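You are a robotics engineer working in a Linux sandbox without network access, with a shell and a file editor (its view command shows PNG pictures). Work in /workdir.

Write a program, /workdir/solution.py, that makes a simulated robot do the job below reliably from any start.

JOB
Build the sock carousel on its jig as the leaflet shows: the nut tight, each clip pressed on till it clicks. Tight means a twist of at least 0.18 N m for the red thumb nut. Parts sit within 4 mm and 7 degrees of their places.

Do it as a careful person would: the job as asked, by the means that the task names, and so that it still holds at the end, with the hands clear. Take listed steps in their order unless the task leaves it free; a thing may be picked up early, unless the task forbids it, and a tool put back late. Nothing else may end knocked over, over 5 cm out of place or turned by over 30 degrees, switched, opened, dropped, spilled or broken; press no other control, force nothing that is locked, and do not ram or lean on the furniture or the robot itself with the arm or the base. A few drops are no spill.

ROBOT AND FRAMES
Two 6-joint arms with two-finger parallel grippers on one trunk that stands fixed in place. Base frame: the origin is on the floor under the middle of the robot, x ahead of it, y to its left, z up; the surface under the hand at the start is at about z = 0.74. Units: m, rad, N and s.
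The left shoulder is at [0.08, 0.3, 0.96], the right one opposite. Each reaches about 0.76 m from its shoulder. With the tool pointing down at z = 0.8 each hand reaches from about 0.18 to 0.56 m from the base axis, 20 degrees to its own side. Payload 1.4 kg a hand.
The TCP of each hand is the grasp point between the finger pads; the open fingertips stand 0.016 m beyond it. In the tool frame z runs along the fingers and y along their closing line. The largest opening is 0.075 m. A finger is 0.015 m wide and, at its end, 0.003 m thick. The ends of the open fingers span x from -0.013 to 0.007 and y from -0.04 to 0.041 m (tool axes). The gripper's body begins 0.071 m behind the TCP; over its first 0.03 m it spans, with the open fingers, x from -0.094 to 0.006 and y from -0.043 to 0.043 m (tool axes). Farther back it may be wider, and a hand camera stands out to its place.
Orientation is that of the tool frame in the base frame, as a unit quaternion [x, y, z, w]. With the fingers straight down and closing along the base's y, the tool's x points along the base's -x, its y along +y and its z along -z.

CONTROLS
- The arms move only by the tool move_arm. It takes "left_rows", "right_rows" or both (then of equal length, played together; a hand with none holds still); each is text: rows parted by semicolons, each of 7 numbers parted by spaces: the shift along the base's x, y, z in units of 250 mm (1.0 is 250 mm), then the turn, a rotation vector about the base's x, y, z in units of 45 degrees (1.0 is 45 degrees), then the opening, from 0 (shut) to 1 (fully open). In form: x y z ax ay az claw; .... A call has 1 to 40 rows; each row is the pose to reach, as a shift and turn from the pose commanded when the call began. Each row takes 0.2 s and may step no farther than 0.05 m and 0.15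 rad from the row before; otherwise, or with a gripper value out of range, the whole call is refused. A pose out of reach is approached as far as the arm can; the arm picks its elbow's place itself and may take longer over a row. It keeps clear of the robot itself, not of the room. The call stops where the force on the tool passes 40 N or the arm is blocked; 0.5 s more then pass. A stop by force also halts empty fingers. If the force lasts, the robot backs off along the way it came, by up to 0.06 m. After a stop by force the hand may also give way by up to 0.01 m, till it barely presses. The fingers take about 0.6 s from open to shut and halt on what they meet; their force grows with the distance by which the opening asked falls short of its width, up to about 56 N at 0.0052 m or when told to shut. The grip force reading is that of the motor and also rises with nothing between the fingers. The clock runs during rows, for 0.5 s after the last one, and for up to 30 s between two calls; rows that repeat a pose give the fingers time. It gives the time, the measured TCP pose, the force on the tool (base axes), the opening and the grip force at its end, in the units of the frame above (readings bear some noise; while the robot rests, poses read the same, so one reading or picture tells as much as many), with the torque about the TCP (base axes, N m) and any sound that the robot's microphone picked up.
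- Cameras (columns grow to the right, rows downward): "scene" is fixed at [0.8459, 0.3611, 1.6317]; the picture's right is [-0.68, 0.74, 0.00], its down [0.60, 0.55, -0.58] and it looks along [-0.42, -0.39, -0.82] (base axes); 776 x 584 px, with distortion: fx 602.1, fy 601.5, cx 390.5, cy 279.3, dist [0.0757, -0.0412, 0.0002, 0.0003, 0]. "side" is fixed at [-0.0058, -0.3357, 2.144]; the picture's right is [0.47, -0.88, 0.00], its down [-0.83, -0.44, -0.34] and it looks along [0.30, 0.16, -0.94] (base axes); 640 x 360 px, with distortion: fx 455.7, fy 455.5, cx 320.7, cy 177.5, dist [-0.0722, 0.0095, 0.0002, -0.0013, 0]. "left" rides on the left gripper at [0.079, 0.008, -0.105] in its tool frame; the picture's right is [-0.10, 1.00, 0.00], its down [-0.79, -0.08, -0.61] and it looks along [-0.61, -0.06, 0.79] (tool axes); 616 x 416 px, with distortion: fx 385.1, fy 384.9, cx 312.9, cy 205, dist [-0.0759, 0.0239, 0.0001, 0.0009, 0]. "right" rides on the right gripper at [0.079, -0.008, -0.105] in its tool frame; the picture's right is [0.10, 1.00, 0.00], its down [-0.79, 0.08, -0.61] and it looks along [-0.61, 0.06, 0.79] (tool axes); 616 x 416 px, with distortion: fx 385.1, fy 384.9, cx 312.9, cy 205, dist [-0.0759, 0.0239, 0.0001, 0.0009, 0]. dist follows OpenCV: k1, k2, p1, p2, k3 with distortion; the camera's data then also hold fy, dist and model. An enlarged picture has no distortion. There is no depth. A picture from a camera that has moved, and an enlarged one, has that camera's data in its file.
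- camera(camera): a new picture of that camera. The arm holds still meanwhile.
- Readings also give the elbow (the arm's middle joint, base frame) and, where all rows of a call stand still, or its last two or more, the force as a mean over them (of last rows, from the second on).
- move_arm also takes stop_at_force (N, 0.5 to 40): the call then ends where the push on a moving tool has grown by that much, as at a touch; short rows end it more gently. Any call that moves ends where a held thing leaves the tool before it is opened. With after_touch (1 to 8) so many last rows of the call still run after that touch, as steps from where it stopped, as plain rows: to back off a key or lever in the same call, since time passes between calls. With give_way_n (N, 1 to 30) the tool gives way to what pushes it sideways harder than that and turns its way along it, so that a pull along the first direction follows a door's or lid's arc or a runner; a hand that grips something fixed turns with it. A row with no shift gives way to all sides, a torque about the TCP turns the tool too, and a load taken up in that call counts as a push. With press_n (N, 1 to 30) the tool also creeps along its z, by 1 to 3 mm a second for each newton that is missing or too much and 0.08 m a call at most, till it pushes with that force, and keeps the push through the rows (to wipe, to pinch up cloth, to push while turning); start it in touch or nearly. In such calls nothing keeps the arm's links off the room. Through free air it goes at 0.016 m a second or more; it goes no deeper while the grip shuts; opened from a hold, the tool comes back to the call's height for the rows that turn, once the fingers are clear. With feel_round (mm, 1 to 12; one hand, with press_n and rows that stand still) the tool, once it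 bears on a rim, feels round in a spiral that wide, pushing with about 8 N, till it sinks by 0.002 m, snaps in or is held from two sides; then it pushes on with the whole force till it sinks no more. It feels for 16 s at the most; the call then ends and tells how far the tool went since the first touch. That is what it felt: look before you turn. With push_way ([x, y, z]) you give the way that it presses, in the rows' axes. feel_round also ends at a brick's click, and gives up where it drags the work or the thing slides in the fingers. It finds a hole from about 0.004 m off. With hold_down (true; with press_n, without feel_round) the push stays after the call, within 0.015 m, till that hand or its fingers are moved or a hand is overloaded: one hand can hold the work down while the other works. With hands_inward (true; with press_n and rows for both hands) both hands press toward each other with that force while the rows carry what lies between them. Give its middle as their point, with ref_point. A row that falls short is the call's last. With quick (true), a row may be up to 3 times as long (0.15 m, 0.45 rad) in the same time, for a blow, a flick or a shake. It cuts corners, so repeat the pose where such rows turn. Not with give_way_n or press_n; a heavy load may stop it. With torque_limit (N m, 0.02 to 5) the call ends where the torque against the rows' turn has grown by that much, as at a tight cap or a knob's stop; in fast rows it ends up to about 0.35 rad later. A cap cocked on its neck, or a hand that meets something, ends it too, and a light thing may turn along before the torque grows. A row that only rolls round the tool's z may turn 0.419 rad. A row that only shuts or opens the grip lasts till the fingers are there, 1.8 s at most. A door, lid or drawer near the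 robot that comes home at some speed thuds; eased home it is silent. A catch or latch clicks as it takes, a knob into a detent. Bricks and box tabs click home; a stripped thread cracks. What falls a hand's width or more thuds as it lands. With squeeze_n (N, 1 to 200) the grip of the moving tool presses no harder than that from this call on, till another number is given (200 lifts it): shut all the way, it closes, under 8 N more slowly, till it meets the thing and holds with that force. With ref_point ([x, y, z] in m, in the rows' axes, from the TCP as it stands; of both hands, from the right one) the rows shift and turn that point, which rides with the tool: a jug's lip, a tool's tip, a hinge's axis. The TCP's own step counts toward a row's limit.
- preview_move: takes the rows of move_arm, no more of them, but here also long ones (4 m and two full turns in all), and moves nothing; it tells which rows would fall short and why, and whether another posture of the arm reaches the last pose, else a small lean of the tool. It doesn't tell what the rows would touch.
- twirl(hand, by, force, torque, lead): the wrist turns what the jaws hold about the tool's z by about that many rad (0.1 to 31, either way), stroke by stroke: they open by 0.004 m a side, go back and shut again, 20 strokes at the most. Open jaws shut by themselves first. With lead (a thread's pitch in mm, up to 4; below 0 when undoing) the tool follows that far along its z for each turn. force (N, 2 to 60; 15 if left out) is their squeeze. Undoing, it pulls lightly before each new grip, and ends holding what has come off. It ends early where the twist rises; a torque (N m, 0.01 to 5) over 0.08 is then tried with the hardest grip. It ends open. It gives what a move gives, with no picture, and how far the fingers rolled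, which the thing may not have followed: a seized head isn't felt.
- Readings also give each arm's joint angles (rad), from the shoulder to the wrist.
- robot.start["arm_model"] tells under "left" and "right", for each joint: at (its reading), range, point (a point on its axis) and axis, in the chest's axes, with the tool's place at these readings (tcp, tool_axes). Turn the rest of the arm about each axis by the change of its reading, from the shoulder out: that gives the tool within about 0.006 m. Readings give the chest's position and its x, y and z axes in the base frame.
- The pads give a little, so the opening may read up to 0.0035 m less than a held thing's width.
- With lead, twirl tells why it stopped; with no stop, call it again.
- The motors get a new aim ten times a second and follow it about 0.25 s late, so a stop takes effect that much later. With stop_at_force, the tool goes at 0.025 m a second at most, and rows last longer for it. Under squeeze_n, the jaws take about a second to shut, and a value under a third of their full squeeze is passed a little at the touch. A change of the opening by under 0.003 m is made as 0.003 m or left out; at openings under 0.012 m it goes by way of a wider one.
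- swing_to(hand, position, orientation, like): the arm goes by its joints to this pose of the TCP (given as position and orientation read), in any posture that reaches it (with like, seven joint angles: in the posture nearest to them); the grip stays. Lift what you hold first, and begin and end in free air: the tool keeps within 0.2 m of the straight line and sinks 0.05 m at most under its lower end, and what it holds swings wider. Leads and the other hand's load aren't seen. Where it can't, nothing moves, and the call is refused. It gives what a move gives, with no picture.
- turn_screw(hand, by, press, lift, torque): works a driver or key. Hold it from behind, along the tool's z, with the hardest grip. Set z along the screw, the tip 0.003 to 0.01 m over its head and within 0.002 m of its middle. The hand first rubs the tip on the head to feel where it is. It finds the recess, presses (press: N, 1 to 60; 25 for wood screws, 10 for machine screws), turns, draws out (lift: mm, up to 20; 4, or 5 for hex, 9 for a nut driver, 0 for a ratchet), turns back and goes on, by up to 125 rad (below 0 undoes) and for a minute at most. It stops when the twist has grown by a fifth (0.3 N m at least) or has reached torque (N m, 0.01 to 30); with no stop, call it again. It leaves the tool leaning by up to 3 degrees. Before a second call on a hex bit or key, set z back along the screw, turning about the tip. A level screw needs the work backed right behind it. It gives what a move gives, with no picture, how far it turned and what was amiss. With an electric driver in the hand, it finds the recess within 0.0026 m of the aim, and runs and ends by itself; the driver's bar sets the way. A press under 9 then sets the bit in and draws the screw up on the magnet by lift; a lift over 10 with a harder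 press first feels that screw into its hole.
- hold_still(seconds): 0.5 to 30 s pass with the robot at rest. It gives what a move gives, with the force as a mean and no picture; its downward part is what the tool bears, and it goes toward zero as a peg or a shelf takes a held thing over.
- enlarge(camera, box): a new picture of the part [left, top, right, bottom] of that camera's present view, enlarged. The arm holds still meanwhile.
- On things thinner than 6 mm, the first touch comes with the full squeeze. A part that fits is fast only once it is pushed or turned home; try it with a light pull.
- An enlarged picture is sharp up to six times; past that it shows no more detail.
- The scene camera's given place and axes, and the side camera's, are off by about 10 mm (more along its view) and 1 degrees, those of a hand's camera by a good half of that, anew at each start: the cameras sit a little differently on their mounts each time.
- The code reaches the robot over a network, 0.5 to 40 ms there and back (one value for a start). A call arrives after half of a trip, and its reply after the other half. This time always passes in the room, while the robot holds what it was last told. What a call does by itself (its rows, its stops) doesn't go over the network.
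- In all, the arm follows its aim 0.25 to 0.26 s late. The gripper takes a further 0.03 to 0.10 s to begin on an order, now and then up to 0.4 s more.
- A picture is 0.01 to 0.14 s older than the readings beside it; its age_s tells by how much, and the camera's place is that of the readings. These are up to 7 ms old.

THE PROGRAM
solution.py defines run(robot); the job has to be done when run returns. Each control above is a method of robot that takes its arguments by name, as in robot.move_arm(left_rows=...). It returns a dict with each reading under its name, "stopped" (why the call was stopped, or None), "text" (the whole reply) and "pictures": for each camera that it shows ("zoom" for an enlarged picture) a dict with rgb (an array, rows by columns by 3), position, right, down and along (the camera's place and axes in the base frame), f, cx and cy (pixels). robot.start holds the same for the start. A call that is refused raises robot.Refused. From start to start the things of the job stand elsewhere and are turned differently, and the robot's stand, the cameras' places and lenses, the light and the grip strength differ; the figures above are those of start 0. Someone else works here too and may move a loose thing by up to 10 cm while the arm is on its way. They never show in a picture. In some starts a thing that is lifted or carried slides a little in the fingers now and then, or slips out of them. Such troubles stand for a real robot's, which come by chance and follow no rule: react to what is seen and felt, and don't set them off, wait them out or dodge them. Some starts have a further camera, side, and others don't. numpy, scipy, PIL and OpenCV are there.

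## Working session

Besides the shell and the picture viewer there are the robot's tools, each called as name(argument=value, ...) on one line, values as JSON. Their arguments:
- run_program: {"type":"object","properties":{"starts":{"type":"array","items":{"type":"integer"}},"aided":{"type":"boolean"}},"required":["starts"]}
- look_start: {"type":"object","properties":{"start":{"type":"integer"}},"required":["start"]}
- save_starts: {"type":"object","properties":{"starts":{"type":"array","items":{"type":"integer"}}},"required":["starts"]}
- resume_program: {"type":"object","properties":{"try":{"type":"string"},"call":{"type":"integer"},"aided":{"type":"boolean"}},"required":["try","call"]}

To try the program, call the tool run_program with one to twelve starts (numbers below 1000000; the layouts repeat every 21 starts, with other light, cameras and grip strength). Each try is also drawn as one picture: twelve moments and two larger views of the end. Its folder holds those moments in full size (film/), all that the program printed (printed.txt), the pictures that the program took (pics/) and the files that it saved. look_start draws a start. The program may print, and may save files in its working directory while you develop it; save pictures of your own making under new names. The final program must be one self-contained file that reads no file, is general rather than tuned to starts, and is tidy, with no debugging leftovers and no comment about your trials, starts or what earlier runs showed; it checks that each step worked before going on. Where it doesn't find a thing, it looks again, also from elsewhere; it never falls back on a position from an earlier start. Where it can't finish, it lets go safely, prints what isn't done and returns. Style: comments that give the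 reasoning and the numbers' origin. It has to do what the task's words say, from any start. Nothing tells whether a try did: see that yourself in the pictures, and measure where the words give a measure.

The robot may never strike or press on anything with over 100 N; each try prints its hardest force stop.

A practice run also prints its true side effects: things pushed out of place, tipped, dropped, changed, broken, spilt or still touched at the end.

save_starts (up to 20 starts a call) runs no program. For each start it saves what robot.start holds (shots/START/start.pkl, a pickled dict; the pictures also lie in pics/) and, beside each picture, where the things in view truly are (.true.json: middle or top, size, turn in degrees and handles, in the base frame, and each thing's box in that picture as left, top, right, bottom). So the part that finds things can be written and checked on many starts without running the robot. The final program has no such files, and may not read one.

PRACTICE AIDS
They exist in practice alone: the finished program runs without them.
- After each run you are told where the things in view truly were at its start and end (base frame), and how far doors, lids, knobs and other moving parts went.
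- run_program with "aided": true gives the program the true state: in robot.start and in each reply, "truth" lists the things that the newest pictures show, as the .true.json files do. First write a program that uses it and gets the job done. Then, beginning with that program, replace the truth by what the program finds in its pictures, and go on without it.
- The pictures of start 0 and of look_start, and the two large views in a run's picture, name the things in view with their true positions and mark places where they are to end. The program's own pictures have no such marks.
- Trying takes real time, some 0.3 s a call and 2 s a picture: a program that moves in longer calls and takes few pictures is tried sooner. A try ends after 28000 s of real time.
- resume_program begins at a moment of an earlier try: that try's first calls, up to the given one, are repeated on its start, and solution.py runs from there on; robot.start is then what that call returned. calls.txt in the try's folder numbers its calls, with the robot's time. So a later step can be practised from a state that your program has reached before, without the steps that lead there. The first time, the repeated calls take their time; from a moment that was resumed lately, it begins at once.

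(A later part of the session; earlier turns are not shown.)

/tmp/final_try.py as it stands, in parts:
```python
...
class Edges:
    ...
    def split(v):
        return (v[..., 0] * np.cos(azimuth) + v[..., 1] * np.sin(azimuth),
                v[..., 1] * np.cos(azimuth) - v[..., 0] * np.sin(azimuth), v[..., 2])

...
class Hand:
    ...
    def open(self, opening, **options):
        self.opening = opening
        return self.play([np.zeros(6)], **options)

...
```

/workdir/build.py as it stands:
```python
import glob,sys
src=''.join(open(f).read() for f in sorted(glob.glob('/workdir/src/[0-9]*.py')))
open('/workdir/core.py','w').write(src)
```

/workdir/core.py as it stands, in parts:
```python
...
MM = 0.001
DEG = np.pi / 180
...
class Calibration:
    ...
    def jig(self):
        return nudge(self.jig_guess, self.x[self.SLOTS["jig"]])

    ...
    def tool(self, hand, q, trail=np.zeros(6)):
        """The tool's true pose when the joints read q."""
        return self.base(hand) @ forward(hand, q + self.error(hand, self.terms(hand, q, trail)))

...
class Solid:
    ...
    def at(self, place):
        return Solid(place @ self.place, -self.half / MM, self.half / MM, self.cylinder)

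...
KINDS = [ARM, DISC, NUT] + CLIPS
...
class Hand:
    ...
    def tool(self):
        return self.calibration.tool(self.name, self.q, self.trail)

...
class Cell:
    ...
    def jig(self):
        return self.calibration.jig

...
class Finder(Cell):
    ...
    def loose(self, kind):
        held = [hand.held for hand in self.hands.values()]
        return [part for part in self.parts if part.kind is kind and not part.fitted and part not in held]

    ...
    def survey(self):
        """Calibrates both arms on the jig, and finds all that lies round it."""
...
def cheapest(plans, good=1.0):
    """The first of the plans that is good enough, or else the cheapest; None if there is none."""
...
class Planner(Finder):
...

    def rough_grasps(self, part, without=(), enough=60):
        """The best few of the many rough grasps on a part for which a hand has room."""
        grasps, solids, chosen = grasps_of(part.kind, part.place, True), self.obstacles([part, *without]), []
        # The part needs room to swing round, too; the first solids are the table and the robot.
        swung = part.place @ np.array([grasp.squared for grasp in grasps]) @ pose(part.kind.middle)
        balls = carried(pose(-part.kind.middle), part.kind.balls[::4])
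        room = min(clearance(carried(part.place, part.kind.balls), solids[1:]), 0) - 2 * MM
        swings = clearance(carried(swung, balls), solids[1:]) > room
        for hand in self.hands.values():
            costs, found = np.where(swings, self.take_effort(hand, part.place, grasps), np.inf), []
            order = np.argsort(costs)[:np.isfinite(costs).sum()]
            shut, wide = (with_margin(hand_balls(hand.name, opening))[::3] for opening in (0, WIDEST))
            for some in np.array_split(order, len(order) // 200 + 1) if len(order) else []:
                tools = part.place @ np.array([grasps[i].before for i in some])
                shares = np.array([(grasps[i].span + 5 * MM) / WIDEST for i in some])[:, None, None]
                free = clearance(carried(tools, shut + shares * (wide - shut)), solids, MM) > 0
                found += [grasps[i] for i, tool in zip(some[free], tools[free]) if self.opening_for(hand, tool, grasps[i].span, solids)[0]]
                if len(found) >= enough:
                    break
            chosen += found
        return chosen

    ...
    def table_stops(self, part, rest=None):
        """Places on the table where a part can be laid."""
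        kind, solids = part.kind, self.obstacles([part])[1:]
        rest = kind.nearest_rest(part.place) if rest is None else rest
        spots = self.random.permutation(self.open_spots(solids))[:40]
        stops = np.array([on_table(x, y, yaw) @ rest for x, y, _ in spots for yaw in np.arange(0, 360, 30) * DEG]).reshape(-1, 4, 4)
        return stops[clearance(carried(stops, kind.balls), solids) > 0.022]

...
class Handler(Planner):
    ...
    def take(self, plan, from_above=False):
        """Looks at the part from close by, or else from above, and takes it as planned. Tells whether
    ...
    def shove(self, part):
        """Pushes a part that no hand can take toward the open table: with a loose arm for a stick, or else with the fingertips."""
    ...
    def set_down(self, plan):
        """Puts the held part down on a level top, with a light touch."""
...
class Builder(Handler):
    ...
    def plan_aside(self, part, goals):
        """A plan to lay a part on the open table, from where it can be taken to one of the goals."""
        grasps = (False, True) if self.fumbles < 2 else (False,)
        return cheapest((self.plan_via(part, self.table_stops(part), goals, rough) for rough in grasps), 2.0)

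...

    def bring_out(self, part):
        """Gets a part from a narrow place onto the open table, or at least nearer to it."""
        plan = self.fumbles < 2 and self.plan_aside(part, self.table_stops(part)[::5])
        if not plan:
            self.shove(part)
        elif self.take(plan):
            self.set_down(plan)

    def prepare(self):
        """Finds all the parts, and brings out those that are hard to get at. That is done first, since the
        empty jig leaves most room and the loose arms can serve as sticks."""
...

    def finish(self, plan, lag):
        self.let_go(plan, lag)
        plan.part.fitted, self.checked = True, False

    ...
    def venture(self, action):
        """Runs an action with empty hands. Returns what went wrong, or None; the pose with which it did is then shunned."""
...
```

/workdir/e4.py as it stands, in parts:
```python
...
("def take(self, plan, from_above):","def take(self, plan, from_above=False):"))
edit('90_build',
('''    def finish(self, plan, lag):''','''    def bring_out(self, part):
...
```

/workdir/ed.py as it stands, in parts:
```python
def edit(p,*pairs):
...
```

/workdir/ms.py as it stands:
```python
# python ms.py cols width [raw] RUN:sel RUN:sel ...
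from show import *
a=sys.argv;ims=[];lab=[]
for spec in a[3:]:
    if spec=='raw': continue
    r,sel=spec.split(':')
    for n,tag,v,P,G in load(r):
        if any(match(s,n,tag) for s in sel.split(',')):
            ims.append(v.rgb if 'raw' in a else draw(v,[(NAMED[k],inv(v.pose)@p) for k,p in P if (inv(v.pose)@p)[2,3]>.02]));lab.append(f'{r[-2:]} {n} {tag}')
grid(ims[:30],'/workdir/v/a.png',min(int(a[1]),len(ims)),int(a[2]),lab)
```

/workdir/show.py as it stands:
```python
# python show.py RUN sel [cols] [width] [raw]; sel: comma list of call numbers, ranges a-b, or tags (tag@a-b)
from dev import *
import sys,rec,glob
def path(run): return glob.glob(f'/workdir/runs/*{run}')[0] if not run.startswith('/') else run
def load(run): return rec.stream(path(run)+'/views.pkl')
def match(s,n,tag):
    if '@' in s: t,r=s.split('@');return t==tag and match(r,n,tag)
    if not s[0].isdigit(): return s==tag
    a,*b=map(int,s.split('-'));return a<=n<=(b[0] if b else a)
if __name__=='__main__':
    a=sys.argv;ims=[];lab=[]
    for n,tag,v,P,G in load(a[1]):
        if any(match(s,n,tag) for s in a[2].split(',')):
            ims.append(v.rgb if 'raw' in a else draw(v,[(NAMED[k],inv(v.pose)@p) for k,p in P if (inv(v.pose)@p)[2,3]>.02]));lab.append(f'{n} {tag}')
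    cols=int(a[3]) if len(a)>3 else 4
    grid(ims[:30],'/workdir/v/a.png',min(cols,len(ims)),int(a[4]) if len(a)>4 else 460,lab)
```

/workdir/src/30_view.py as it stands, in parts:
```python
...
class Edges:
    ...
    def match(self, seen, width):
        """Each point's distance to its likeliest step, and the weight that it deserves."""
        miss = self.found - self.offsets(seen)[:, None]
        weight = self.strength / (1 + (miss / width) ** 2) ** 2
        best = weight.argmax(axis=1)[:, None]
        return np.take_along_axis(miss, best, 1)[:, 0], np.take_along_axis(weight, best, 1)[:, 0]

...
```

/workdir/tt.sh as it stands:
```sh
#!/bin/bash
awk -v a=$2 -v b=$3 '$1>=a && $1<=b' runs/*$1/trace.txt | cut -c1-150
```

```bash
cd /workdir && cat > /tmp/e.py <<'EOF'
from ed import edit
edit('80_plan',('''    def rough_grasps(self, part, without=(), enough=60):
        """The best few of the many rough grasps on a part for which a hand has room."""''','''    def rough_grasps(self, part, without=(), enough=60, limit=np.inf):
        """The best few of the many rough grasps on a part that cost less than limit, and for which a hand has room."""'''),
('[:np.isfinite(costs).sum()]\n            shut','[:np.sum(costs < limit)]\n            shut'))
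edit('90_build',(('    def bring_out(self, part):','    def finish(self, plan, lag):'),'''    def bring_out(self, parts, limit):
        """Gets one of the parts onto the open table by a plan that costs less than limit, or else pushes one nearer to it."""
        plan = self.fumbles < 2 and cheapest((self.plan_aside(part, self.table_stops(part)[::5]) for part in parts), 1.5)
        if not plan or plan.cost > limit:
            self.shove(self.random.choice(parts))
        elif self.take(plan):
            self.set_down(plan)

    def prepare(self):
        """Finds all the parts, and brings out those that are hard to get at. That is done first, since the
        empty jig leaves most room and the loose arms can serve as sticks."""
        self.survey()
        easy, searches, enough, failed = [], 0, 10, False
        for _ in range(16):
            # On the open table a part has hundreds of easy grasps; with under ten, one more obstacle may leave none.
            easy += [part for part in self.parts if part not in easy and len(self.rough_grasps(part, self.parts, enough, 1.5)) >= enough]
            hard = [part for part in self.parts if part not in easy]
            short = [kind for kind in KINDS if len(self.loose(kind)) < kind.count]
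            self.trace("prepare", None, [(part.kind.name, (part.middle / MM).round().tolist()) for part in hard], [kind.name for kind in short])
            if short and searches < 3:
                # What the first tour has missed most likely lies half under the jig's rim.
                self.last_seen, searches = self.jig[:3, 3], searches + 1
                self.venture(functools.partial(self.search, short[0], np.inf, short[0].count))
            elif hard:
                # An awkward grasp may squeeze a part out and farther off, so it is tried only if a push fails.
                failed = self.venture(functools.partial(self.bring_out, hard, np.inf if failed else 2.0))
                # A part that has been pushed is to come right out, not just to the border of the easy ones.
                enough = 30
            else:
                break
        self.prepared = True

'''))
edit('90_build',('''        elif self.take(plan):
            self.set_down(plan)

    def prepare''','''        elif self.take(plan):
            self.trace("aside", None, plan.part.kind.name, plan.cost, plan.hand.name, np.array([plan.grasp.lean, plan.grasp.swivel, plan.grasp.tilt]) / DEG, plan.grasp.tool[:3, 3] / MM)
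            self.set_down(plan)

    def prepare'''))
EOF
cat ed.py; PYTHONPATH=. python /tmp/e.py && python build.py && grep -n -A3 "def finish" core.py; for s in 87 102 126 53 57; do echo == $s; grep -n -B14 -A6 TROUBLE runs/038_start$s/trace.txt | grep -v "seen" | cut -c1-190; done; grep -v "seen\|tap\|more\|target" runs/038_start87/trace.txt | head -40 | cut -c1-190
```

```text
def edit(p,*pairs):
    p='/workdir/src/'+p+'.py';s=open(p).read()
    for a,b in pairs:
        if isinstance(a,tuple):
            i=s.index(a[0]);j=s.index(a[1],i) if a[1] else len(s);s=s[:i]+b+s[j:]
        else:
            assert s.count(a)==1,(p,a,s.count(a));s=s.replace(a,b)
    open(p,'w').write(s)
2510:    def finish(self, plan, lag):
2511-        self.let_go(plan, lag)
2512-        plan.part.fitted, self.checked = True, False
2513-
== 87
26-105 prepare [('arm', [629.0, 95.0, 750.0])] []
28-108 pin [75. 55.] 1.0 1.0 [630.5 100.3 746.7] -0.648
29-108 prepare [('arm', [630.0, 103.0, 751.0])] []
31-111 prepare [] ['arm']
35-120 prepare [('arm', [612.0, 41.0, 749.0])] []
37-124 pin [57. 44.] 0.933 1.0 [612.8  43.3 741.9] 1.44
38:124 TROUBLE there is no room for a push
39-124 prepare [('arm', [611.0, 38.0, 747.0])] []
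41-127 pin [46. 33.] 0.983 1.0 [612.2  41.6 742.6] 0.965
43-133 pin [85. 62.] 0.467 1.0 [428.5 445.5 752.6] -0.35
44-137 take [ 1.1  0.9 -0.7  0.1  0.1  0. ] 0.013 51.3 [-0.4 -0.5  1.2]
== 102
== 126
84-205 tap [-4.5  0.2] [-7.5  1.9] 1.957 2.8
85-206 more [-7.3  1.9] 2.173 4.9
86-207 tap [-4.5  0.2] [-6.1  0.2] 1.883 4.3
87-208 more [-6.1  0.3] 1.82 5.4
88-212 held 0.53 [-0.3  0.1  0.4 -0.6 -0.5  0.1] 12.8 -0.1
89-212 target 0.43 423 [-1.   1.  -0.1 -0.6 -0.1  0.1] [ 0.7 -1.  -0.4]
90-213 tap [1.5 0. ] [ 1.9 -0.3] 4.502 5.9
91-214 tap [-4.2  0.2] [1.2 0.6] 4.674 4.8
92-215 tap [-4.2  0.2] [-1.6  3.5] 4.534 4.5
93-216 tap [-4.2  0.2] [-3.2  2.3] 5.124 4.6
94-217 tap [-4.5  0.2] [-7.7 -0.5] 3.685 3.8
95-218 more [-7.6 -0.9] 3.752 4.1
96-219 tap [-4.5  0.2] [-7.7 -0.8] 3.538 2.9
97-220 more [-7.5 -1.1] 3.196 4.6
98:221 TROUBLE the arm doesn't go on
99-221 step fit 5 x arm sim 354 wall 818 cpu 74
100-223   ! stopped in row 4 (left hand): the force on the tool changed by as much as was asked; the commanded pose now lies on the row's line, as far along as the tool got None
102-230 pin [81. 52.] 1.0 0.999 [504.1  75.6 748. ] -0.824
103-230 plan arm True 0.971 left [-42.   0.   0.] [15.7 -0.  17.2] 0.03 [384.3 272.  750.6] [ 473.8 -120.1  820. ]
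== 53
349-718 tap [0.  0.2] [-2.4 -1.5] -0.027 3.5
350-719 tap [0.  0.2] [ 0.4 -1.8] 0.68 1.3
351-720 more [ 1.3 -2.2] -0.054 3.9
352-721 tap [0.  0.2] [-0.1 -1.1] 0.01 1.8
353-722 tap [0.  0.5] [ 0.5 -0.8] -0.215 1.7
354-723 tap [0.  0.5] [-0.9  0.1] -0.195 2.6
355-727 held 0.46 [ 0.1  0.1  0.  -0.1  0.1 -0.1] 11.2 0.0
356-727 target 0.51 312 [-0.1 -0.3 -0.4 -0.  -0.2 -0.1] [ 0.1 -1.5 -3.6]
357-728 tap [0.2 0.5] [2.1 1.4] 0.647 1.9
358-729 tap [0.2 0.5] [-0.8 -0.2] 0.402 2.4
359-730 tap [0.2 0.5] [ 0.7 -1.1] 0.37 1.7
360-731 tap [0.2 0.5] [-2.1 -0.7] 0.041 2.9
361-732 tap [0.2 0.5] [ 1.1 -1. ] 0.078 1.5
362-733 tap [0.2 0.5] [-0.1 -0.5] 0.003 2.3
363:734 TROUBLE the yellow clip doesn't go on
364-734 step fit 1 x yellow clip sim 1143 wall 2132 cpu 155
365-736 held 0.51 [ 1.7 -0.5  1.1  0.5  2.6  0.3] 11.2 0.0
366-739 set [ 0.6  0.4  0.2 -0.4 -0.2  0.1] 3.71 [-1.7 -0.9  4.6]
367-742 plan yellow clip True 0.775 left [-36.   0.   0.] [-0.   5.5 31.9] 0.028 [300.  360.  763.5] [536.4  93.9 831.2]
369-746 pin [55. 27.] 1.0 0.803 [301.3 360.5 764.4] 57.293
== 57
479-900 push [-0.1 -1.2 -2.2 -0.1 -0.4 -0. ] [-4.   1.   7.9] 14.1 
480-901 push [ 0.4 -1.2 -2.4 -0.1 -0.6 -0.1] [ 2.3 -0.2 11.8] 14.1 
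481-902 push [ 0.7 -1.2 -3.2 -0.1 -0.6 -0.1] [-1.7  0.1 11.7] 14.1 
482-903   ! None snap
483-903 push [ 0.8 -1.3 -4.3 -0.1 -0.6 -0. ] [-4.   0.6 14.1] 14.1 snap
484-907 step fit 2 x blue clip sim 1298 wall 2417 cpu 122
485-907 plan blue clip False 1.659 right [-30.   0.   0.] [-11.5   0.   44.3] 0.02 [ 432.5 -210.1  760.5] [448.4 -11.9 820. ]
487-912 pin [71. 21. 29. 14.] 1.0 0.886 [ 434.6 -209.3  759.5] -2.148
488-912 plan blue clip False 1.571 right [-30.   0.   0.] [-10.8  -0.   29.2] 0.023 [ 434.6 -209.3  759.5] [448.4 -11.9 820. ]
490-916 pin [63. 21. 35. 32.] 1.0 1.0 [ 436.4 -206.9  760.6] 2.726
491-920 take [ 0.8  0.8  0.7 -0.1 -0.1 -0.4] 0.015 53.5 [ 0.6 -0.8  2.7]
492-922   ! stopped in row 1 (right hand): the held thing left the tool; the commanded pose is now the measured one None
493:922 TROUBLE the blue clip slipped out of the fingers
494-922 step fit 2 x blue clip sim 1319 wall 2452 cpu 129
496-928 pin [54. 26. 81. 33.] 1.0 1.0 [ 436.1 -206.8  759.6] -0.809
497-928 plan blue clip False 1.162 right [-30.   0.   0.] [-10.8   0.   29.2] 0.031 [ 436.1 -206.8  759.6] [411.4   0.1 820. ]
499-932 pin [67. 34. 37. 32.] 1.0 1.0 [ 436.8 -204.7  759.3] -2.269
0 step find the parts sim 0 wall 0 cpu 0
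75 fixed [464.   50.5 820. ] [ -21.1 -288.8]
75 prepare [('arm', [628.0, 97.0, 750.0])] ['yellow clip']
105 prepare [('arm', [629.0, 95.0, 750.0])] []
108 pin [75. 55.] 1.0 1.0 [630.5 100.3 746.7] -0.648
108 prepare [('arm', [630.0, 103.0, 751.0])] []
111 prepare [] ['arm']
120 prepare [('arm', [612.0, 41.0, 749.0])] []
124 pin [57. 44.] 0.933 1.0 [612.8  43.3 741.9] 1.44
124 TROUBLE there is no room for a push
124 prepare [('arm', [611.0, 38.0, 747.0])] []
127 pin [46. 33.] 0.983 1.0 [612.2  41.6 742.6] 0.965
133 pin [85. 62.] 0.467 1.0 [428.5 445.5 752.6] -0.35
137 take [ 1.1  0.9 -0.7  0.1  0.1  0. ] 0.013 51.3 [-0.4 -0.5  1.2]
139 held 0.71 [-1.1  0.2  0.2 -0.2  1.  -0.1] 13.3 -0.1
139 shove left -0.283 [619.3  20.9 862.6] [-13.8  78.3   0. ] [ 0.7 -0.5 -0.6]
145 shoved [ 2.7  0.4 -3.6] [ 2.4 -1.3  0.6]
148 held 0.71 [-0.1 -0.   0.4  0.1  0.3  0.1] 13.3 -0.1
150 set [1.4 3.5 2.4 1.  0.3 0.1] 5.918 [-1.8  0.1  1.9]
158 pin [64. 49.] 0.8 0.999 [585.5 103.8 745.7] -0.936
158 prepare [] []
158 step fit 5 x arm sim 359 wall 692 cpu 113
158 plan arm True 0.0 left [0. 0. 0.] [22.5  0.  17. ] 0.03 [430.4 442.7 749.1] [470.5  70.5 820. ]
163 pin [88. 42.] 1.0 1.0 [430.  447.8 750.7] -0.267
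167 take [-0.5  0.4 -0.7 -0.2  0.4  0.1] 0.013 50.8 [-1.2 -0.3  0.8]
172 held 0.61 [-0.4  0.3 -0.2 -0.1 -0.2  0.6] 12.9 -0.001
180 arm 0.331 0.99 [-1.5  0.5  0. ]
180 step fit 4 x arm sim 393 wall 745 cpu 117
180 plan arm True 0.03 left [-18.   0.   0.] [19.4  0.  18.2] 0.03 [528.8 484.4 749.3] [484.8  50.5 820. ]
184 pin [66. 39.] 1.0 1.0 [528.2 483.7 749.9] -0.669
188 take [ 1.3  1.2  0.5  0.3 -0.2  0.2] 0.013 51.2 [-1.7  0.   0.8]
193 held 0.45 [-0.9  0.2 -0.4 -0.7 -0.7  0.3] 12.9 -0.094
207 arm 0.428 0.987 [-1.4  0.5  0.3]
207 step fit 3 x arm sim 433 wall 818 cpu 120
207 plan arm True 0.603 left [-6.  0.  0.] [22.5  0.  17.6] 0.03 [352.1 239.5 749.7] [446.5  62.7 820. ]
212 pin [93. 67.] 0.65 1.0 [352.  240.1 750.5] 0.039
216 take [-2.3  0.2 -0.7  0.1  0.2 -0.1] 0.013 51.0 [-0.7  0.   1.5]
221 held 0.78 [-1.1  0.2 -0.2  0.3 -0.2 -0.4] 12.9 0.1
229 arm 0.625 0.979 [0.2 1.4 0.3]
229 step fit 2 x arm sim 461 wall 867 cpu 123
```

```bash
cd /workdir && ./tt.sh 038_start126 95 232 | grep -v seen | cut -c1-170; python ms.py 3 520 038_start126:held@175-221 038_start126:target@175-221
```

```text
95 fixed [467.2 -99.1 820. ] [ -20.9 -290.9]
95 prepare [('blue clip', [605.0, -127.0, 748.0])] []
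98 pin [69.  9. 24.  9.] 1.0 0.958 [ 607.3 -121.1  745.9] -2.479
103 pin [65. 28.] 1.0 1.0 [381.   95.  749.8] -0.548
107 take [ 0.3 -0.4 -0.2 -0.  -0.2  0.1] 0.013 55.9 [-0.2  0.7  0.9]
109 held 0.68 [-0.5  0.2 -0.6  0.3  0.3  0.7] 13.3 0.1
109 shove left -0.809 [640.6  17.9 809.8] [ -7.2 -41.1   0. ] [ 0.4 -0.5 -0.7]
114 shoved [-0.   1.6 -1.3] [-3.   1.9  0.8]
117 held 0.7 [ 0.1  0.  -0.1 -0.3 -0.  -0.1] 13.3 0.1
120 set [-0.2 -1.   1.5 -0.3  0.1 -0.2] 5.002 [-1.2  0.   1.7]
127 prepare [('blue clip', [598.0, -160.0, 748.0])] []
131 pin [69. 33. 42. 28.] 0.983 0.975 [ 597.8 -155.2  747.1] -3.383
135 take [ 0.9 -1.   0.7  0.3  0.   0. ] 0.014 55.3 [ 0.7 -0.1  0.8]
138 held 0.62 [-1.7 -0.3 -2.1 -0.1  1.4 -0.4] 13.9 0.08
141 set [-2.2  0.9  1.8  0.3  0.3  0.2] 5.336 [-0.8  0.4  1.7]
145 prepare [] []
145 step fit 5 x arm sim 268 wall 653 cpu 72
145 plan arm True 0.803 left [-42.   0.   0.] [15.7 -0.  17.2] 0.03 [537.6 335.4 749.9] [488.2 -99.  820. ]
149 pin [56. 23.] 1.0 1.0 [536.9 335.7 750. ] -0.613
153 take [ 0.4  0.5 -0.7 -0.1  0.1  0.3] 0.013 56.0 [-1.5  0.1  0.5]
158 held 0.6 [ 3.6  0.1 -1.   0.3 17.9 -0.1] 12.8 -0.1
158 target 0.53 659 [ 0.2  0.3  0.3 -0.1 -0.4  0. ] [0. 0. 0.]
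161 held 0.78 [-0.1 -0.1  0.2  0.  -0.1 -0.1] 12.8 -0.1
161 target 0.44 780 [-1.   0.2 -0.   0.5  0.2  0.2] [-0.1 -0.4  0. ]
162 tap [0. 0.] [ 1.  -1.8] 4.934 1.7
163 tap [-2.   0.2] [-1.  -0.4] 6.405 2.2
164 tap [-2.8  0.2] [-2.9  1.1] 7.457 2.5
165 tap [-3.  0.] [-2. -1.] 10.665 2.6
166 tap [-4.   0.2] [-3.6  0. ] 10.431 1.6
167 tap [-6.   0.5] [-6.4  2.4] 9.9 1.8
171 held 0.79 [-0.1 -0.1  0.2  0.1 -0.1 -0.2] 12.8 -0.1
171 target 0.45 673 [-1.5  0.6  0.2 -0.4 -0.1  0.2] [ 0.4 -0.2  0.2]
172 tap [0.5 0. ] [ 3.4 -0.1] 1.135 1.9
173 tap [0. 0.] [2.2 1.2] 0.469 4.4
174 tap [0. 0.] [1.1 1.1] 0.065 3.5
175 more [1.2 0.7] -0.109 4.4
176 tap [-0.2  0. ] [-0.1  2. ] -0.693 4.0
177 more [-0.1  1.6] -0.769 5.9
178 tap [0. 0.] [-0.3  1.8] -0.371 3.9
179 more [-0.4  1.3] -0.516 5.0
180 tap [0. 0.] [-2.3  0.8] -1.619 3.0
181 more [-2.3  0.4] -1.672 5.8
185 held 0.47 [-0.1 -0.   0.4  0.1 -0.3  0.5] 12.8 -0.1
185 target 0.46 455 [-0.7  0.5 -0.3  0.1 -0.6 -0.6] [ 0.1 -0.3  0.4]
186 tap [0.2 0. ] [ 0.7 -0.2] 0.316 2.1
187 tap [-0.8  0. ] [ 2.1 -1.4] 1.433 0.8
188 more [ 2.  -1.7] 1.154 4.6
189 tap [-1.  0.] [-0.6  1.2] -0.924 4.4
190 more [ 0.5 -1.3] 0.442 5.1
191 tap [-1.  0.] [-2.   1.8] -1.548 4.6
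192 more [-2.   1.6] -1.68 6.1
193 tap [-0.8  0. ] [-0.6  0.2] -0.2 1.0
194 more [-0.4  0. ] -0.487 4.3
195 tap [-1.8  0. ] [-0.5 -0.3] -0.16 2.5
199 held 0.47 [ 0.5  0.1 -0.1 -0.2  2.5  0.4] 12.8 -0.1
199 target 0.43 576 [-0.6  0.8  0.3  0.6 -0.  -0.1] [ 0.1 -1.  -0.2]
200 tap [1.8 0. ] [ 1.8 -1.9] 3.961 3.3
201 tap [-4.8  0.2] [-0.8  0.3] 4.046 4.7
202 tap [-4.8  0.2] [-6.   1.7] 3.635 3.7
203 tap [-4.5  0.2] [-7.1  2.1] 2.63 2.6
204 more [-7.2  1.8] 2.616 4.7
205 tap [-4.5  0.2] [-7.5  1.9] 1.957 2.8
206 more [-7.3  1.9] 2.173 4.9
207 tap [-4.5  0.2] [-6.1  0.2] 1.883 4.3
208 more [-6.1  0.3] 1.82 5.4
212 held 0.53 [-0.3  0.1  0.4 -0.6 -0.5  0.1] 12.8 -0.1
212 target 0.43 423 [-1.   1.  -0.1 -0.6 -0.1  0.1] [ 0.7 -1.  -0.4]
213 tap [1.5 0. ] [ 1.9 -0.3] 4.502 5.9
214 tap [-4.2  0.2] [1.2 0.6] 4.674 4.8
215 tap [-4.2  0.2] [-1.6  3.5] 4.534 4.5
216 tap [-4.2  0.2] [-3.2  2.3] 5.124 4.6
217 tap [-4.5  0.2] [-7.7 -0.5] 3.685 3.8
218 more [-7.6 -0.9] 3.752 4.1
219 tap [-4.5  0.2] [-7.7 -0.8] 3.538 2.9
220 more [-7.5 -1.1] 3.196 4.6
221 TROUBLE the arm doesn't go on
221 step fit 5 x arm sim 354 wall 818 cpu 74
223   ! stopped in row 4 (left hand): the force on the tool changed by as much as was asked; the commanded pose now lies on the row's line, as far alo
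230 pin [81. 52.] 1.0 0.999 [504.1  75.6 748. ] -0.824
230 plan arm True 0.971 left [-42.   0.   0.] [15.7 -0.  17.2] 0.03 [384.3 272.  750.6] [ 473.8 -120.1  820. ]
```

View /workdir/v/a.png

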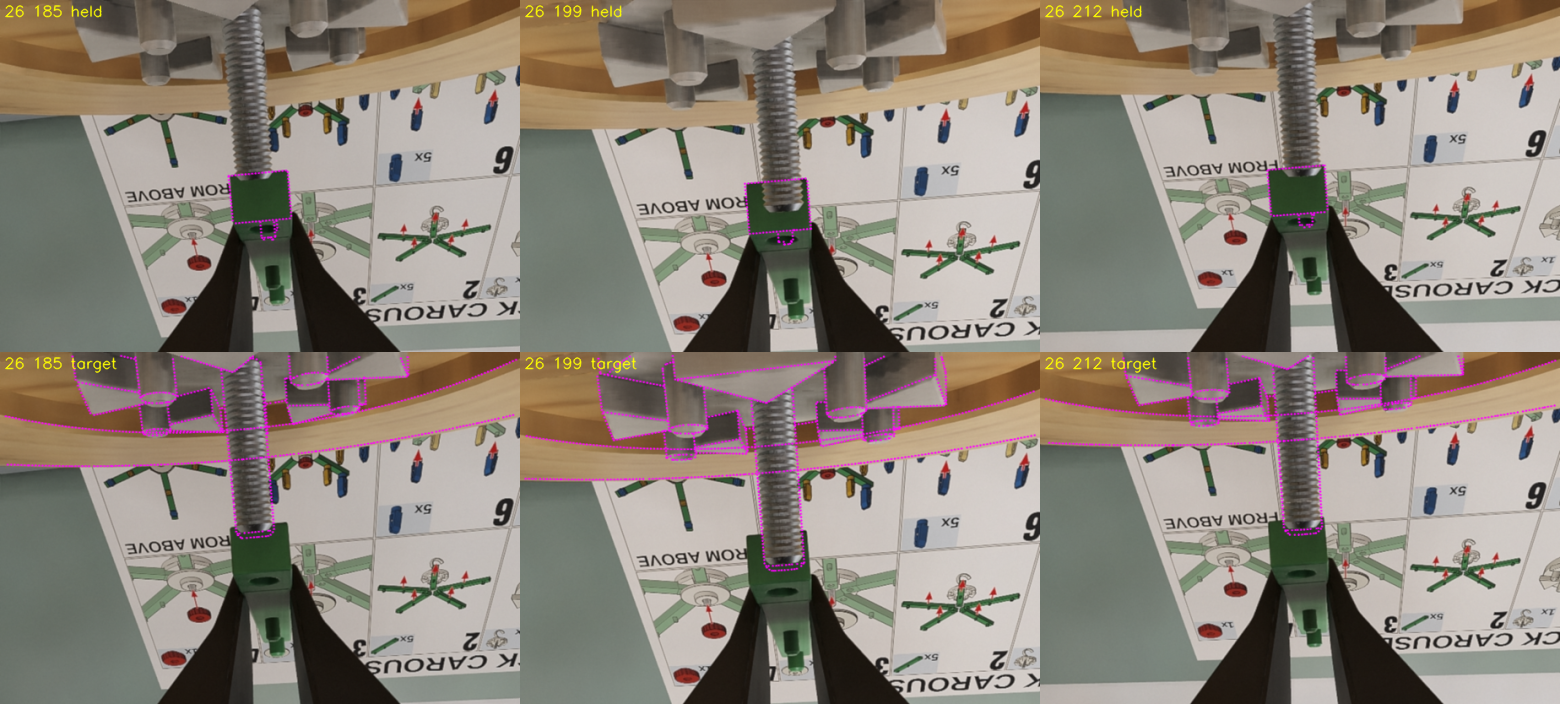

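```bash
cd /workdir && python ms.py 3 520 038_start126:held@157-162 ; cat > a16.py <<'EOF'
import glob,re,numpy as np
for f in sorted(glob.glob('runs/03[3-9]_*/trace.txt')):
    L=open(f).read().splitlines();kind=None
    for i,l in enumerate(L):
        m=re.match(r'\d+ plan (.*?) (True|False) \S+ \S+ \[(.*?)\]',l)
        if m: kind=m[1],m[2],m[3]
        m=re.match(r'(\d+) held (.*?) \[(.*?)\]',l)
        if m:
            g=np.array(m[3].split(),float)
            if np.abs(g[3:]).max()>6: print(f[5:-10],m[1],kind,m[2],g)
EOF
python a16.py; cat src/30_view.py | sed -n 60,227p
```

```text
033_start43 697 ('blue clip', 'False', '-24.  15.  -8.') 0.17 0.76 [ 4.6  0.5  2.4 -0.8 -7.3  0.2]
033_start43 877 ('blue clip', 'False', '-48.   0.   0.') 0.4 0.54 [-12.5  -0.5 -15.6   0.  -23.2   0.3]
033_start43 879 ('blue clip', 'False', '-48.   0.   0.') 0.41 0.57 [ -6.   -0.2 -19.7  -0.2 -23.   -0.3]
033_start47 967 ('blue clip', 'False', '-30.   0.   0.') 0.44 0.57 [ -8.7   0.2 -21.5   0.2 -28.6  -0.5]
033_start50 262 ('arm', 'True', '12.  0.  0.') 0.43 0.53 [-2.1  0.2  2.1 -1.4 -7.8 -0.4]
033_start50 315 ('arm', 'True', '12.  0.  0.') 0.37 0.45 [ 2.7 -0.3 -1.5  0.2  7.3  0.3]
033_start51 606 ('yellow clip', 'False', '18.  0.  0.') 0.48 0.53 [ 1.8 -0.3 -2.9  0.6  6.3 -0.4]
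033_start59 204 ('arm', 'False', '-18.   0.   0.') 0.05 0.07 [-10.1  -0.1 -19.2   0.3 -29.9  -0.3]
033_start63 235 ('arm', 'True', '-12.   0.   0.') 0.35 0.46 [ 3.1 -0.4 -2.6  1.1 13.1  0.2]
037_start84 152 None 0.45 0.49 [ 6.   0.2 -2.6 -0.5  9.1  0.2]
038_start126 158 ('arm', 'True', '-42.   0.   0.') 0.6 [ 3.6  0.1 -1.   0.3 17.9 -0.1]
038_start56 141 ('arm', 'True', '36.  0.  0.') 0.4 [ 4.9  0.4 -1.7  2.4 13.4  2.7]
038_start56 632 ('yellow clip', 'False', '18.  0.  0.') 0.45 [ 0.6 -0.1 -4.6  0.   7.5 -0. ]
038_start73 209 ('arm', 'True', '-18.   0.   0.') 0.43 [ 2.   0.2 -3.4  0.8 14.9  0.1]
        return points[..., :2] / np.maximum(points[..., 2:], 1e-3) * self.f + self.centre

    def project(self, points):
        return self.pixels(apply(inv(self.pose), points))

    def inside(self, uv, margin=0):
        return np.all((uv >= margin) & (uv <= self.size - 1 - margin), axis=-1)

    def rays(self, uv):
        xy = (np.asarray(uv, float) - self.centre) / self.f
        return np.concatenate([xy, np.ones_like(xy[..., :1])], axis=-1) @ self.pose[:3, :3].T

    def on_level(self, uv, z):
        rays = self.rays(uv)
        return self.pose[:3, 3] + rays * (z - self.pose[2, 3]) / rays[..., 2:]


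def sample(image, uv):
    uv = np.asarray(uv, np.float32)
    flat = uv.reshape(len(uv), -1, 2)
    out = cv2.remap(image, flat[..., 0], flat[..., 1], cv2.INTER_LINEAR, borderMode=cv2.BORDER_REPLICATE)
    return out.reshape(uv.shape[:-1] + image.shape[2:])


class Edges:
    """Points on the visible edges of a shape, and the steps in the picture that lie near them.

    seen is the shape's pose in the camera's frame; blockers are (shape, pose in that frame,
    margin) of things that may stand in the way."""

    def __init__(self, view, shape, seen, blockers=(), spacing=5.0):
        self.view = view
        eye = inv(seen)[:3, 3]
        a, b = shape.corners[shape.edges].transpose(1, 0, 2)
        facing = np.einsum("ekj,ej->ek", shape.normals, eye - a) > 0
        outline = facing[:, 0] != facing[:, 1]
        shown = np.flatnonzero(outline | (shape.sharp & facing.any(axis=1)))
        ua, ub = view.pixels(apply(seen, a[shown])), view.pixels(apply(seen, b[shown]))
        ends = np.cumsum(np.minimum(np.linalg.norm(ub - ua, axis=1), 2000.0))
        at = np.arange(spacing / 2, ends[-1], spacing)
        k = np.searchsorted(ends, at)
        starts = np.r_[0, ends[:-1]]
        share = (at - starts[k]) / (ends[k] - starts[k])
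        edge = shown[k]
        points = a[edge] + share[:, None] * (b - a)[edge]
        along = (ub - ua)[k] / np.linalg.norm((ub - ua)[k], axis=1, keepdims=True)
        keep = view.inside(view.pixels(apply(seen, points)), 4)
        keep[keep] = ~shape.hides(eye, points[keep], -0.08 * MM)
        for other, where, margin in blockers:
            back = inv(where)
            keep[keep] = ~other.hides(back[:3, 3], apply(back @ seen, points[keep]), margin)
        self.edge, self.share, self.points = edge[keep], share[keep], points[keep]
        self.outline = outline[self.edge]
        self.along = along[keep]
        self.across = self.along[:, ::-1] * [-1, 1]
        self.uv = view.pixels(apply(seen, self.points))
        # On the silhouette, the side on which the thing lies (1 or -1 along across); elsewhere 0.
        self.inward, self.tint = np.zeros(len(self)), shape.tint
        if shape.tint is not None:
            aside = np.c_[self.across, 0 * self.inward] * 0.6 * MM
            for side in (1, -1):
                self.inward += side * shape.hides(eye, apply(inv(seen), 2 * (apply(seen, self.points) + side * aside)))

    def __len__(self):
        return len(self.points)

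    def search(self, reach):
        """Finds the three strongest steps within reach pixels across each point's edge."""
        steps = np.arange(-reach - 2, reach + 3)
        uv = (self.uv[:, None, None] + steps[:, None, None] * self.across[:, None, None]
              + np.array([-1.5, 0, 1.5])[:, None] * self.along[:, None, None])
        strip = sample(self.view.tones, uv).mean(axis=2)
        slope = np.linalg.norm(strip[:, 2:] - strip[:, :-2], axis=2)
        if self.tint is not None:
            # On the silhouette only a step into the thing's colour counts, not a shadow or a highlight.
            rise = (strip[:, 2:] - strip[:, :-2]) @ self.tint * self.inward[:, None]
            slope = np.where(self.inward[:, None] != 0, np.minimum(slope, 2.5 * np.maximum(rise, 0)), slope)
        before, here, after = slope[:, :-2], slope[:, 1:-1], slope[:, 2:]
        peaks = np.where((here >= before) & (here > after), here, 0)
        best = np.argsort(-peaks, axis=1)[:, :3]
        before, here, after, peaks = (np.take_along_axis(v, best, 1) for v in (before, here, after, peaks))
        fine = np.clip(0.5 * (after - before) / np.maximum(2 * here - before - after, 1e-9), -0.5, 0.5)
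        self.found = (self.uv * self.across).sum(axis=1)[:, None] + best - reach + fine
        # Grain makes steps of up to about 0.03; one of 0.15 is a sure edge.
        self.strength = np.clip((peaks - 0.03) / 0.12, 0, 1)
        return self

    def offsets(self, seen):
        return (self.view.pixels(apply(seen, self.points)) * self.across).sum(axis=1)

    def match(self, seen, width):
        """Each point's distance to its likeliest step, and the weight that it deserves."""
        miss = self.found - self.offsets(seen)[:, None]
        weight = self.strength / (1 + (miss / width) ** 2) ** 2
        best = weight.argmax(axis=1)[:, None]
        return np.take_along_axis(miss, best, 1)[:, 0], np.take_along_axis(weight, best, 1)[:, 0]

    def rate_moves(self, moves, rates, blur):
        """How well each move lays the points on steps running their way, as a score up to 1.
        rates tells how far each point goes in the picture for each of a move's numbers."""
        pick = slice(None, None, len(self) // 300 + 1)
        uv = self.uv[pick, None] + moves @ rates[pick]
        dx, dy, products = self.view.slopes(blur)
        xx, xy, yy = sample(products, uv).transpose(2, 0, 1)
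        nx, ny = self.across[pick].T[:, :, None]
        across = np.maximum(xx * nx * nx + 2 * xy * nx * ny + yy * ny * ny, 0)
        fit = np.sqrt(across) - 0.7 * np.sqrt(np.maximum(xx + yy - across, 0))
        if self.tint is not None:
            inward, tint = self.inward[pick, None], self.tint.astype(np.float32)
            rise = (sample(dx @ tint, uv) * nx + sample(dy @ tint, uv) * ny) * inward
            fit = np.where(inward != 0, np.minimum(fit, 2.5 * rise), fit)
        return (np.clip(fit, -0.05, 0.2) * self.view.inside(uv)).mean(axis=0) / 0.2

    def best_shift(self, reach):
        """The best shift in the picture, up to reach pixels, and its score."""
        coarse = max(1, int(reach / 20))
        moves = grid_of(*[np.arange(-reach, reach + 1, coarse)] * 2)
        scores = self.rate_moves(moves, np.tile(np.eye(2), (len(self), 1, 1)), coarse)
        return moves[scores.argmax()], scores.max()


def search_edges(targets, moves, step):
    """The best of a lattice of small moves, step metres apart, where a fit might stick half way.
    The targets are as for fit_edges."""
    scores, blur = -1e-6 * np.abs(moves).sum(axis=1), None
    for view, shape, place, blockers in targets:
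        seen = place(np.zeros(moves.shape[1]))
        edges = Edges(view, shape, seen, blockers, 2.5)
        if len(edges) >= 8:
            blur = blur or max(1, round(0.6 * step * view.f / norm(apply(seen, edges.points).mean(axis=0))))
            rates = np.stack([view.pixels(apply(place(s), edges.points)) - edges.uv for s in np.eye(moves.shape[1]) * 1e-5], 1) * 1e5
            scores = scores + len(edges) * edges.rate_moves(moves, rates, blur)
    return moves[scores.argmax()]


def fit_edges(targets, spread, schedule=(12, 6, 3), spacing=5.0, start=None):
    """Finds the parameters that lay shapes on the edges of pictures.

    A target is (view, shape, place, blockers), where place(v) is the shape's pose in the
    camera's frame for parameters v. spread is the standard deviation of each parameter before
    the pictures were seen, or their covariance. schedule lists the search widths in pixels.
    Returns v, its covariance and, for each target, the share of edge points that were matched."""
    spread = np.asarray(spread, float)
    prior = np.linalg.inv(spread) if spread.ndim == 2 else np.diag(spread ** -2)
    v = np.zeros(len(prior)) if start is None else start
    steps = np.eye(len(v)) * 1e-5
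    info, scores = prior, [0.0] * len(targets)
    for reach in schedule:
        sets = []
        for k, (view, shape, place, blockers) in enumerate(targets):
            seen = place(v)
            edges = Edges(view, shape, seen, blockers, max(spacing, reach / 2))
            scores[k] = 0.0
            if len(edges) >= 8:
                here = edges.offsets(seen)
                rates = np.array([edges.offsets(place(v + s)) - here for s in steps]).T * 1e5
                sets.append((k, edges.search(reach), place, rates))
        for width in np.maximum(reach * np.array([0.7, 0.5, 0.35, 0.25]), 0.9):
            info, pull = prior.copy(), -prior @ v
            for k, edges, place, rates in sets:
                miss, weight = edges.match(place(v), width)
                scores[k] = float(weight.mean())
                # Neighbouring points share their errors: they count as good to 1.5 widths each.
                weight = weight / (1.5 * width) ** 2
                info += rates.T @ (rates * weight[:, None])
                pull += rates.T @ (miss * weight)
            v = v + np.linalg.solve(info, pull)
    return v, np.linalg.inv(info), scores
```

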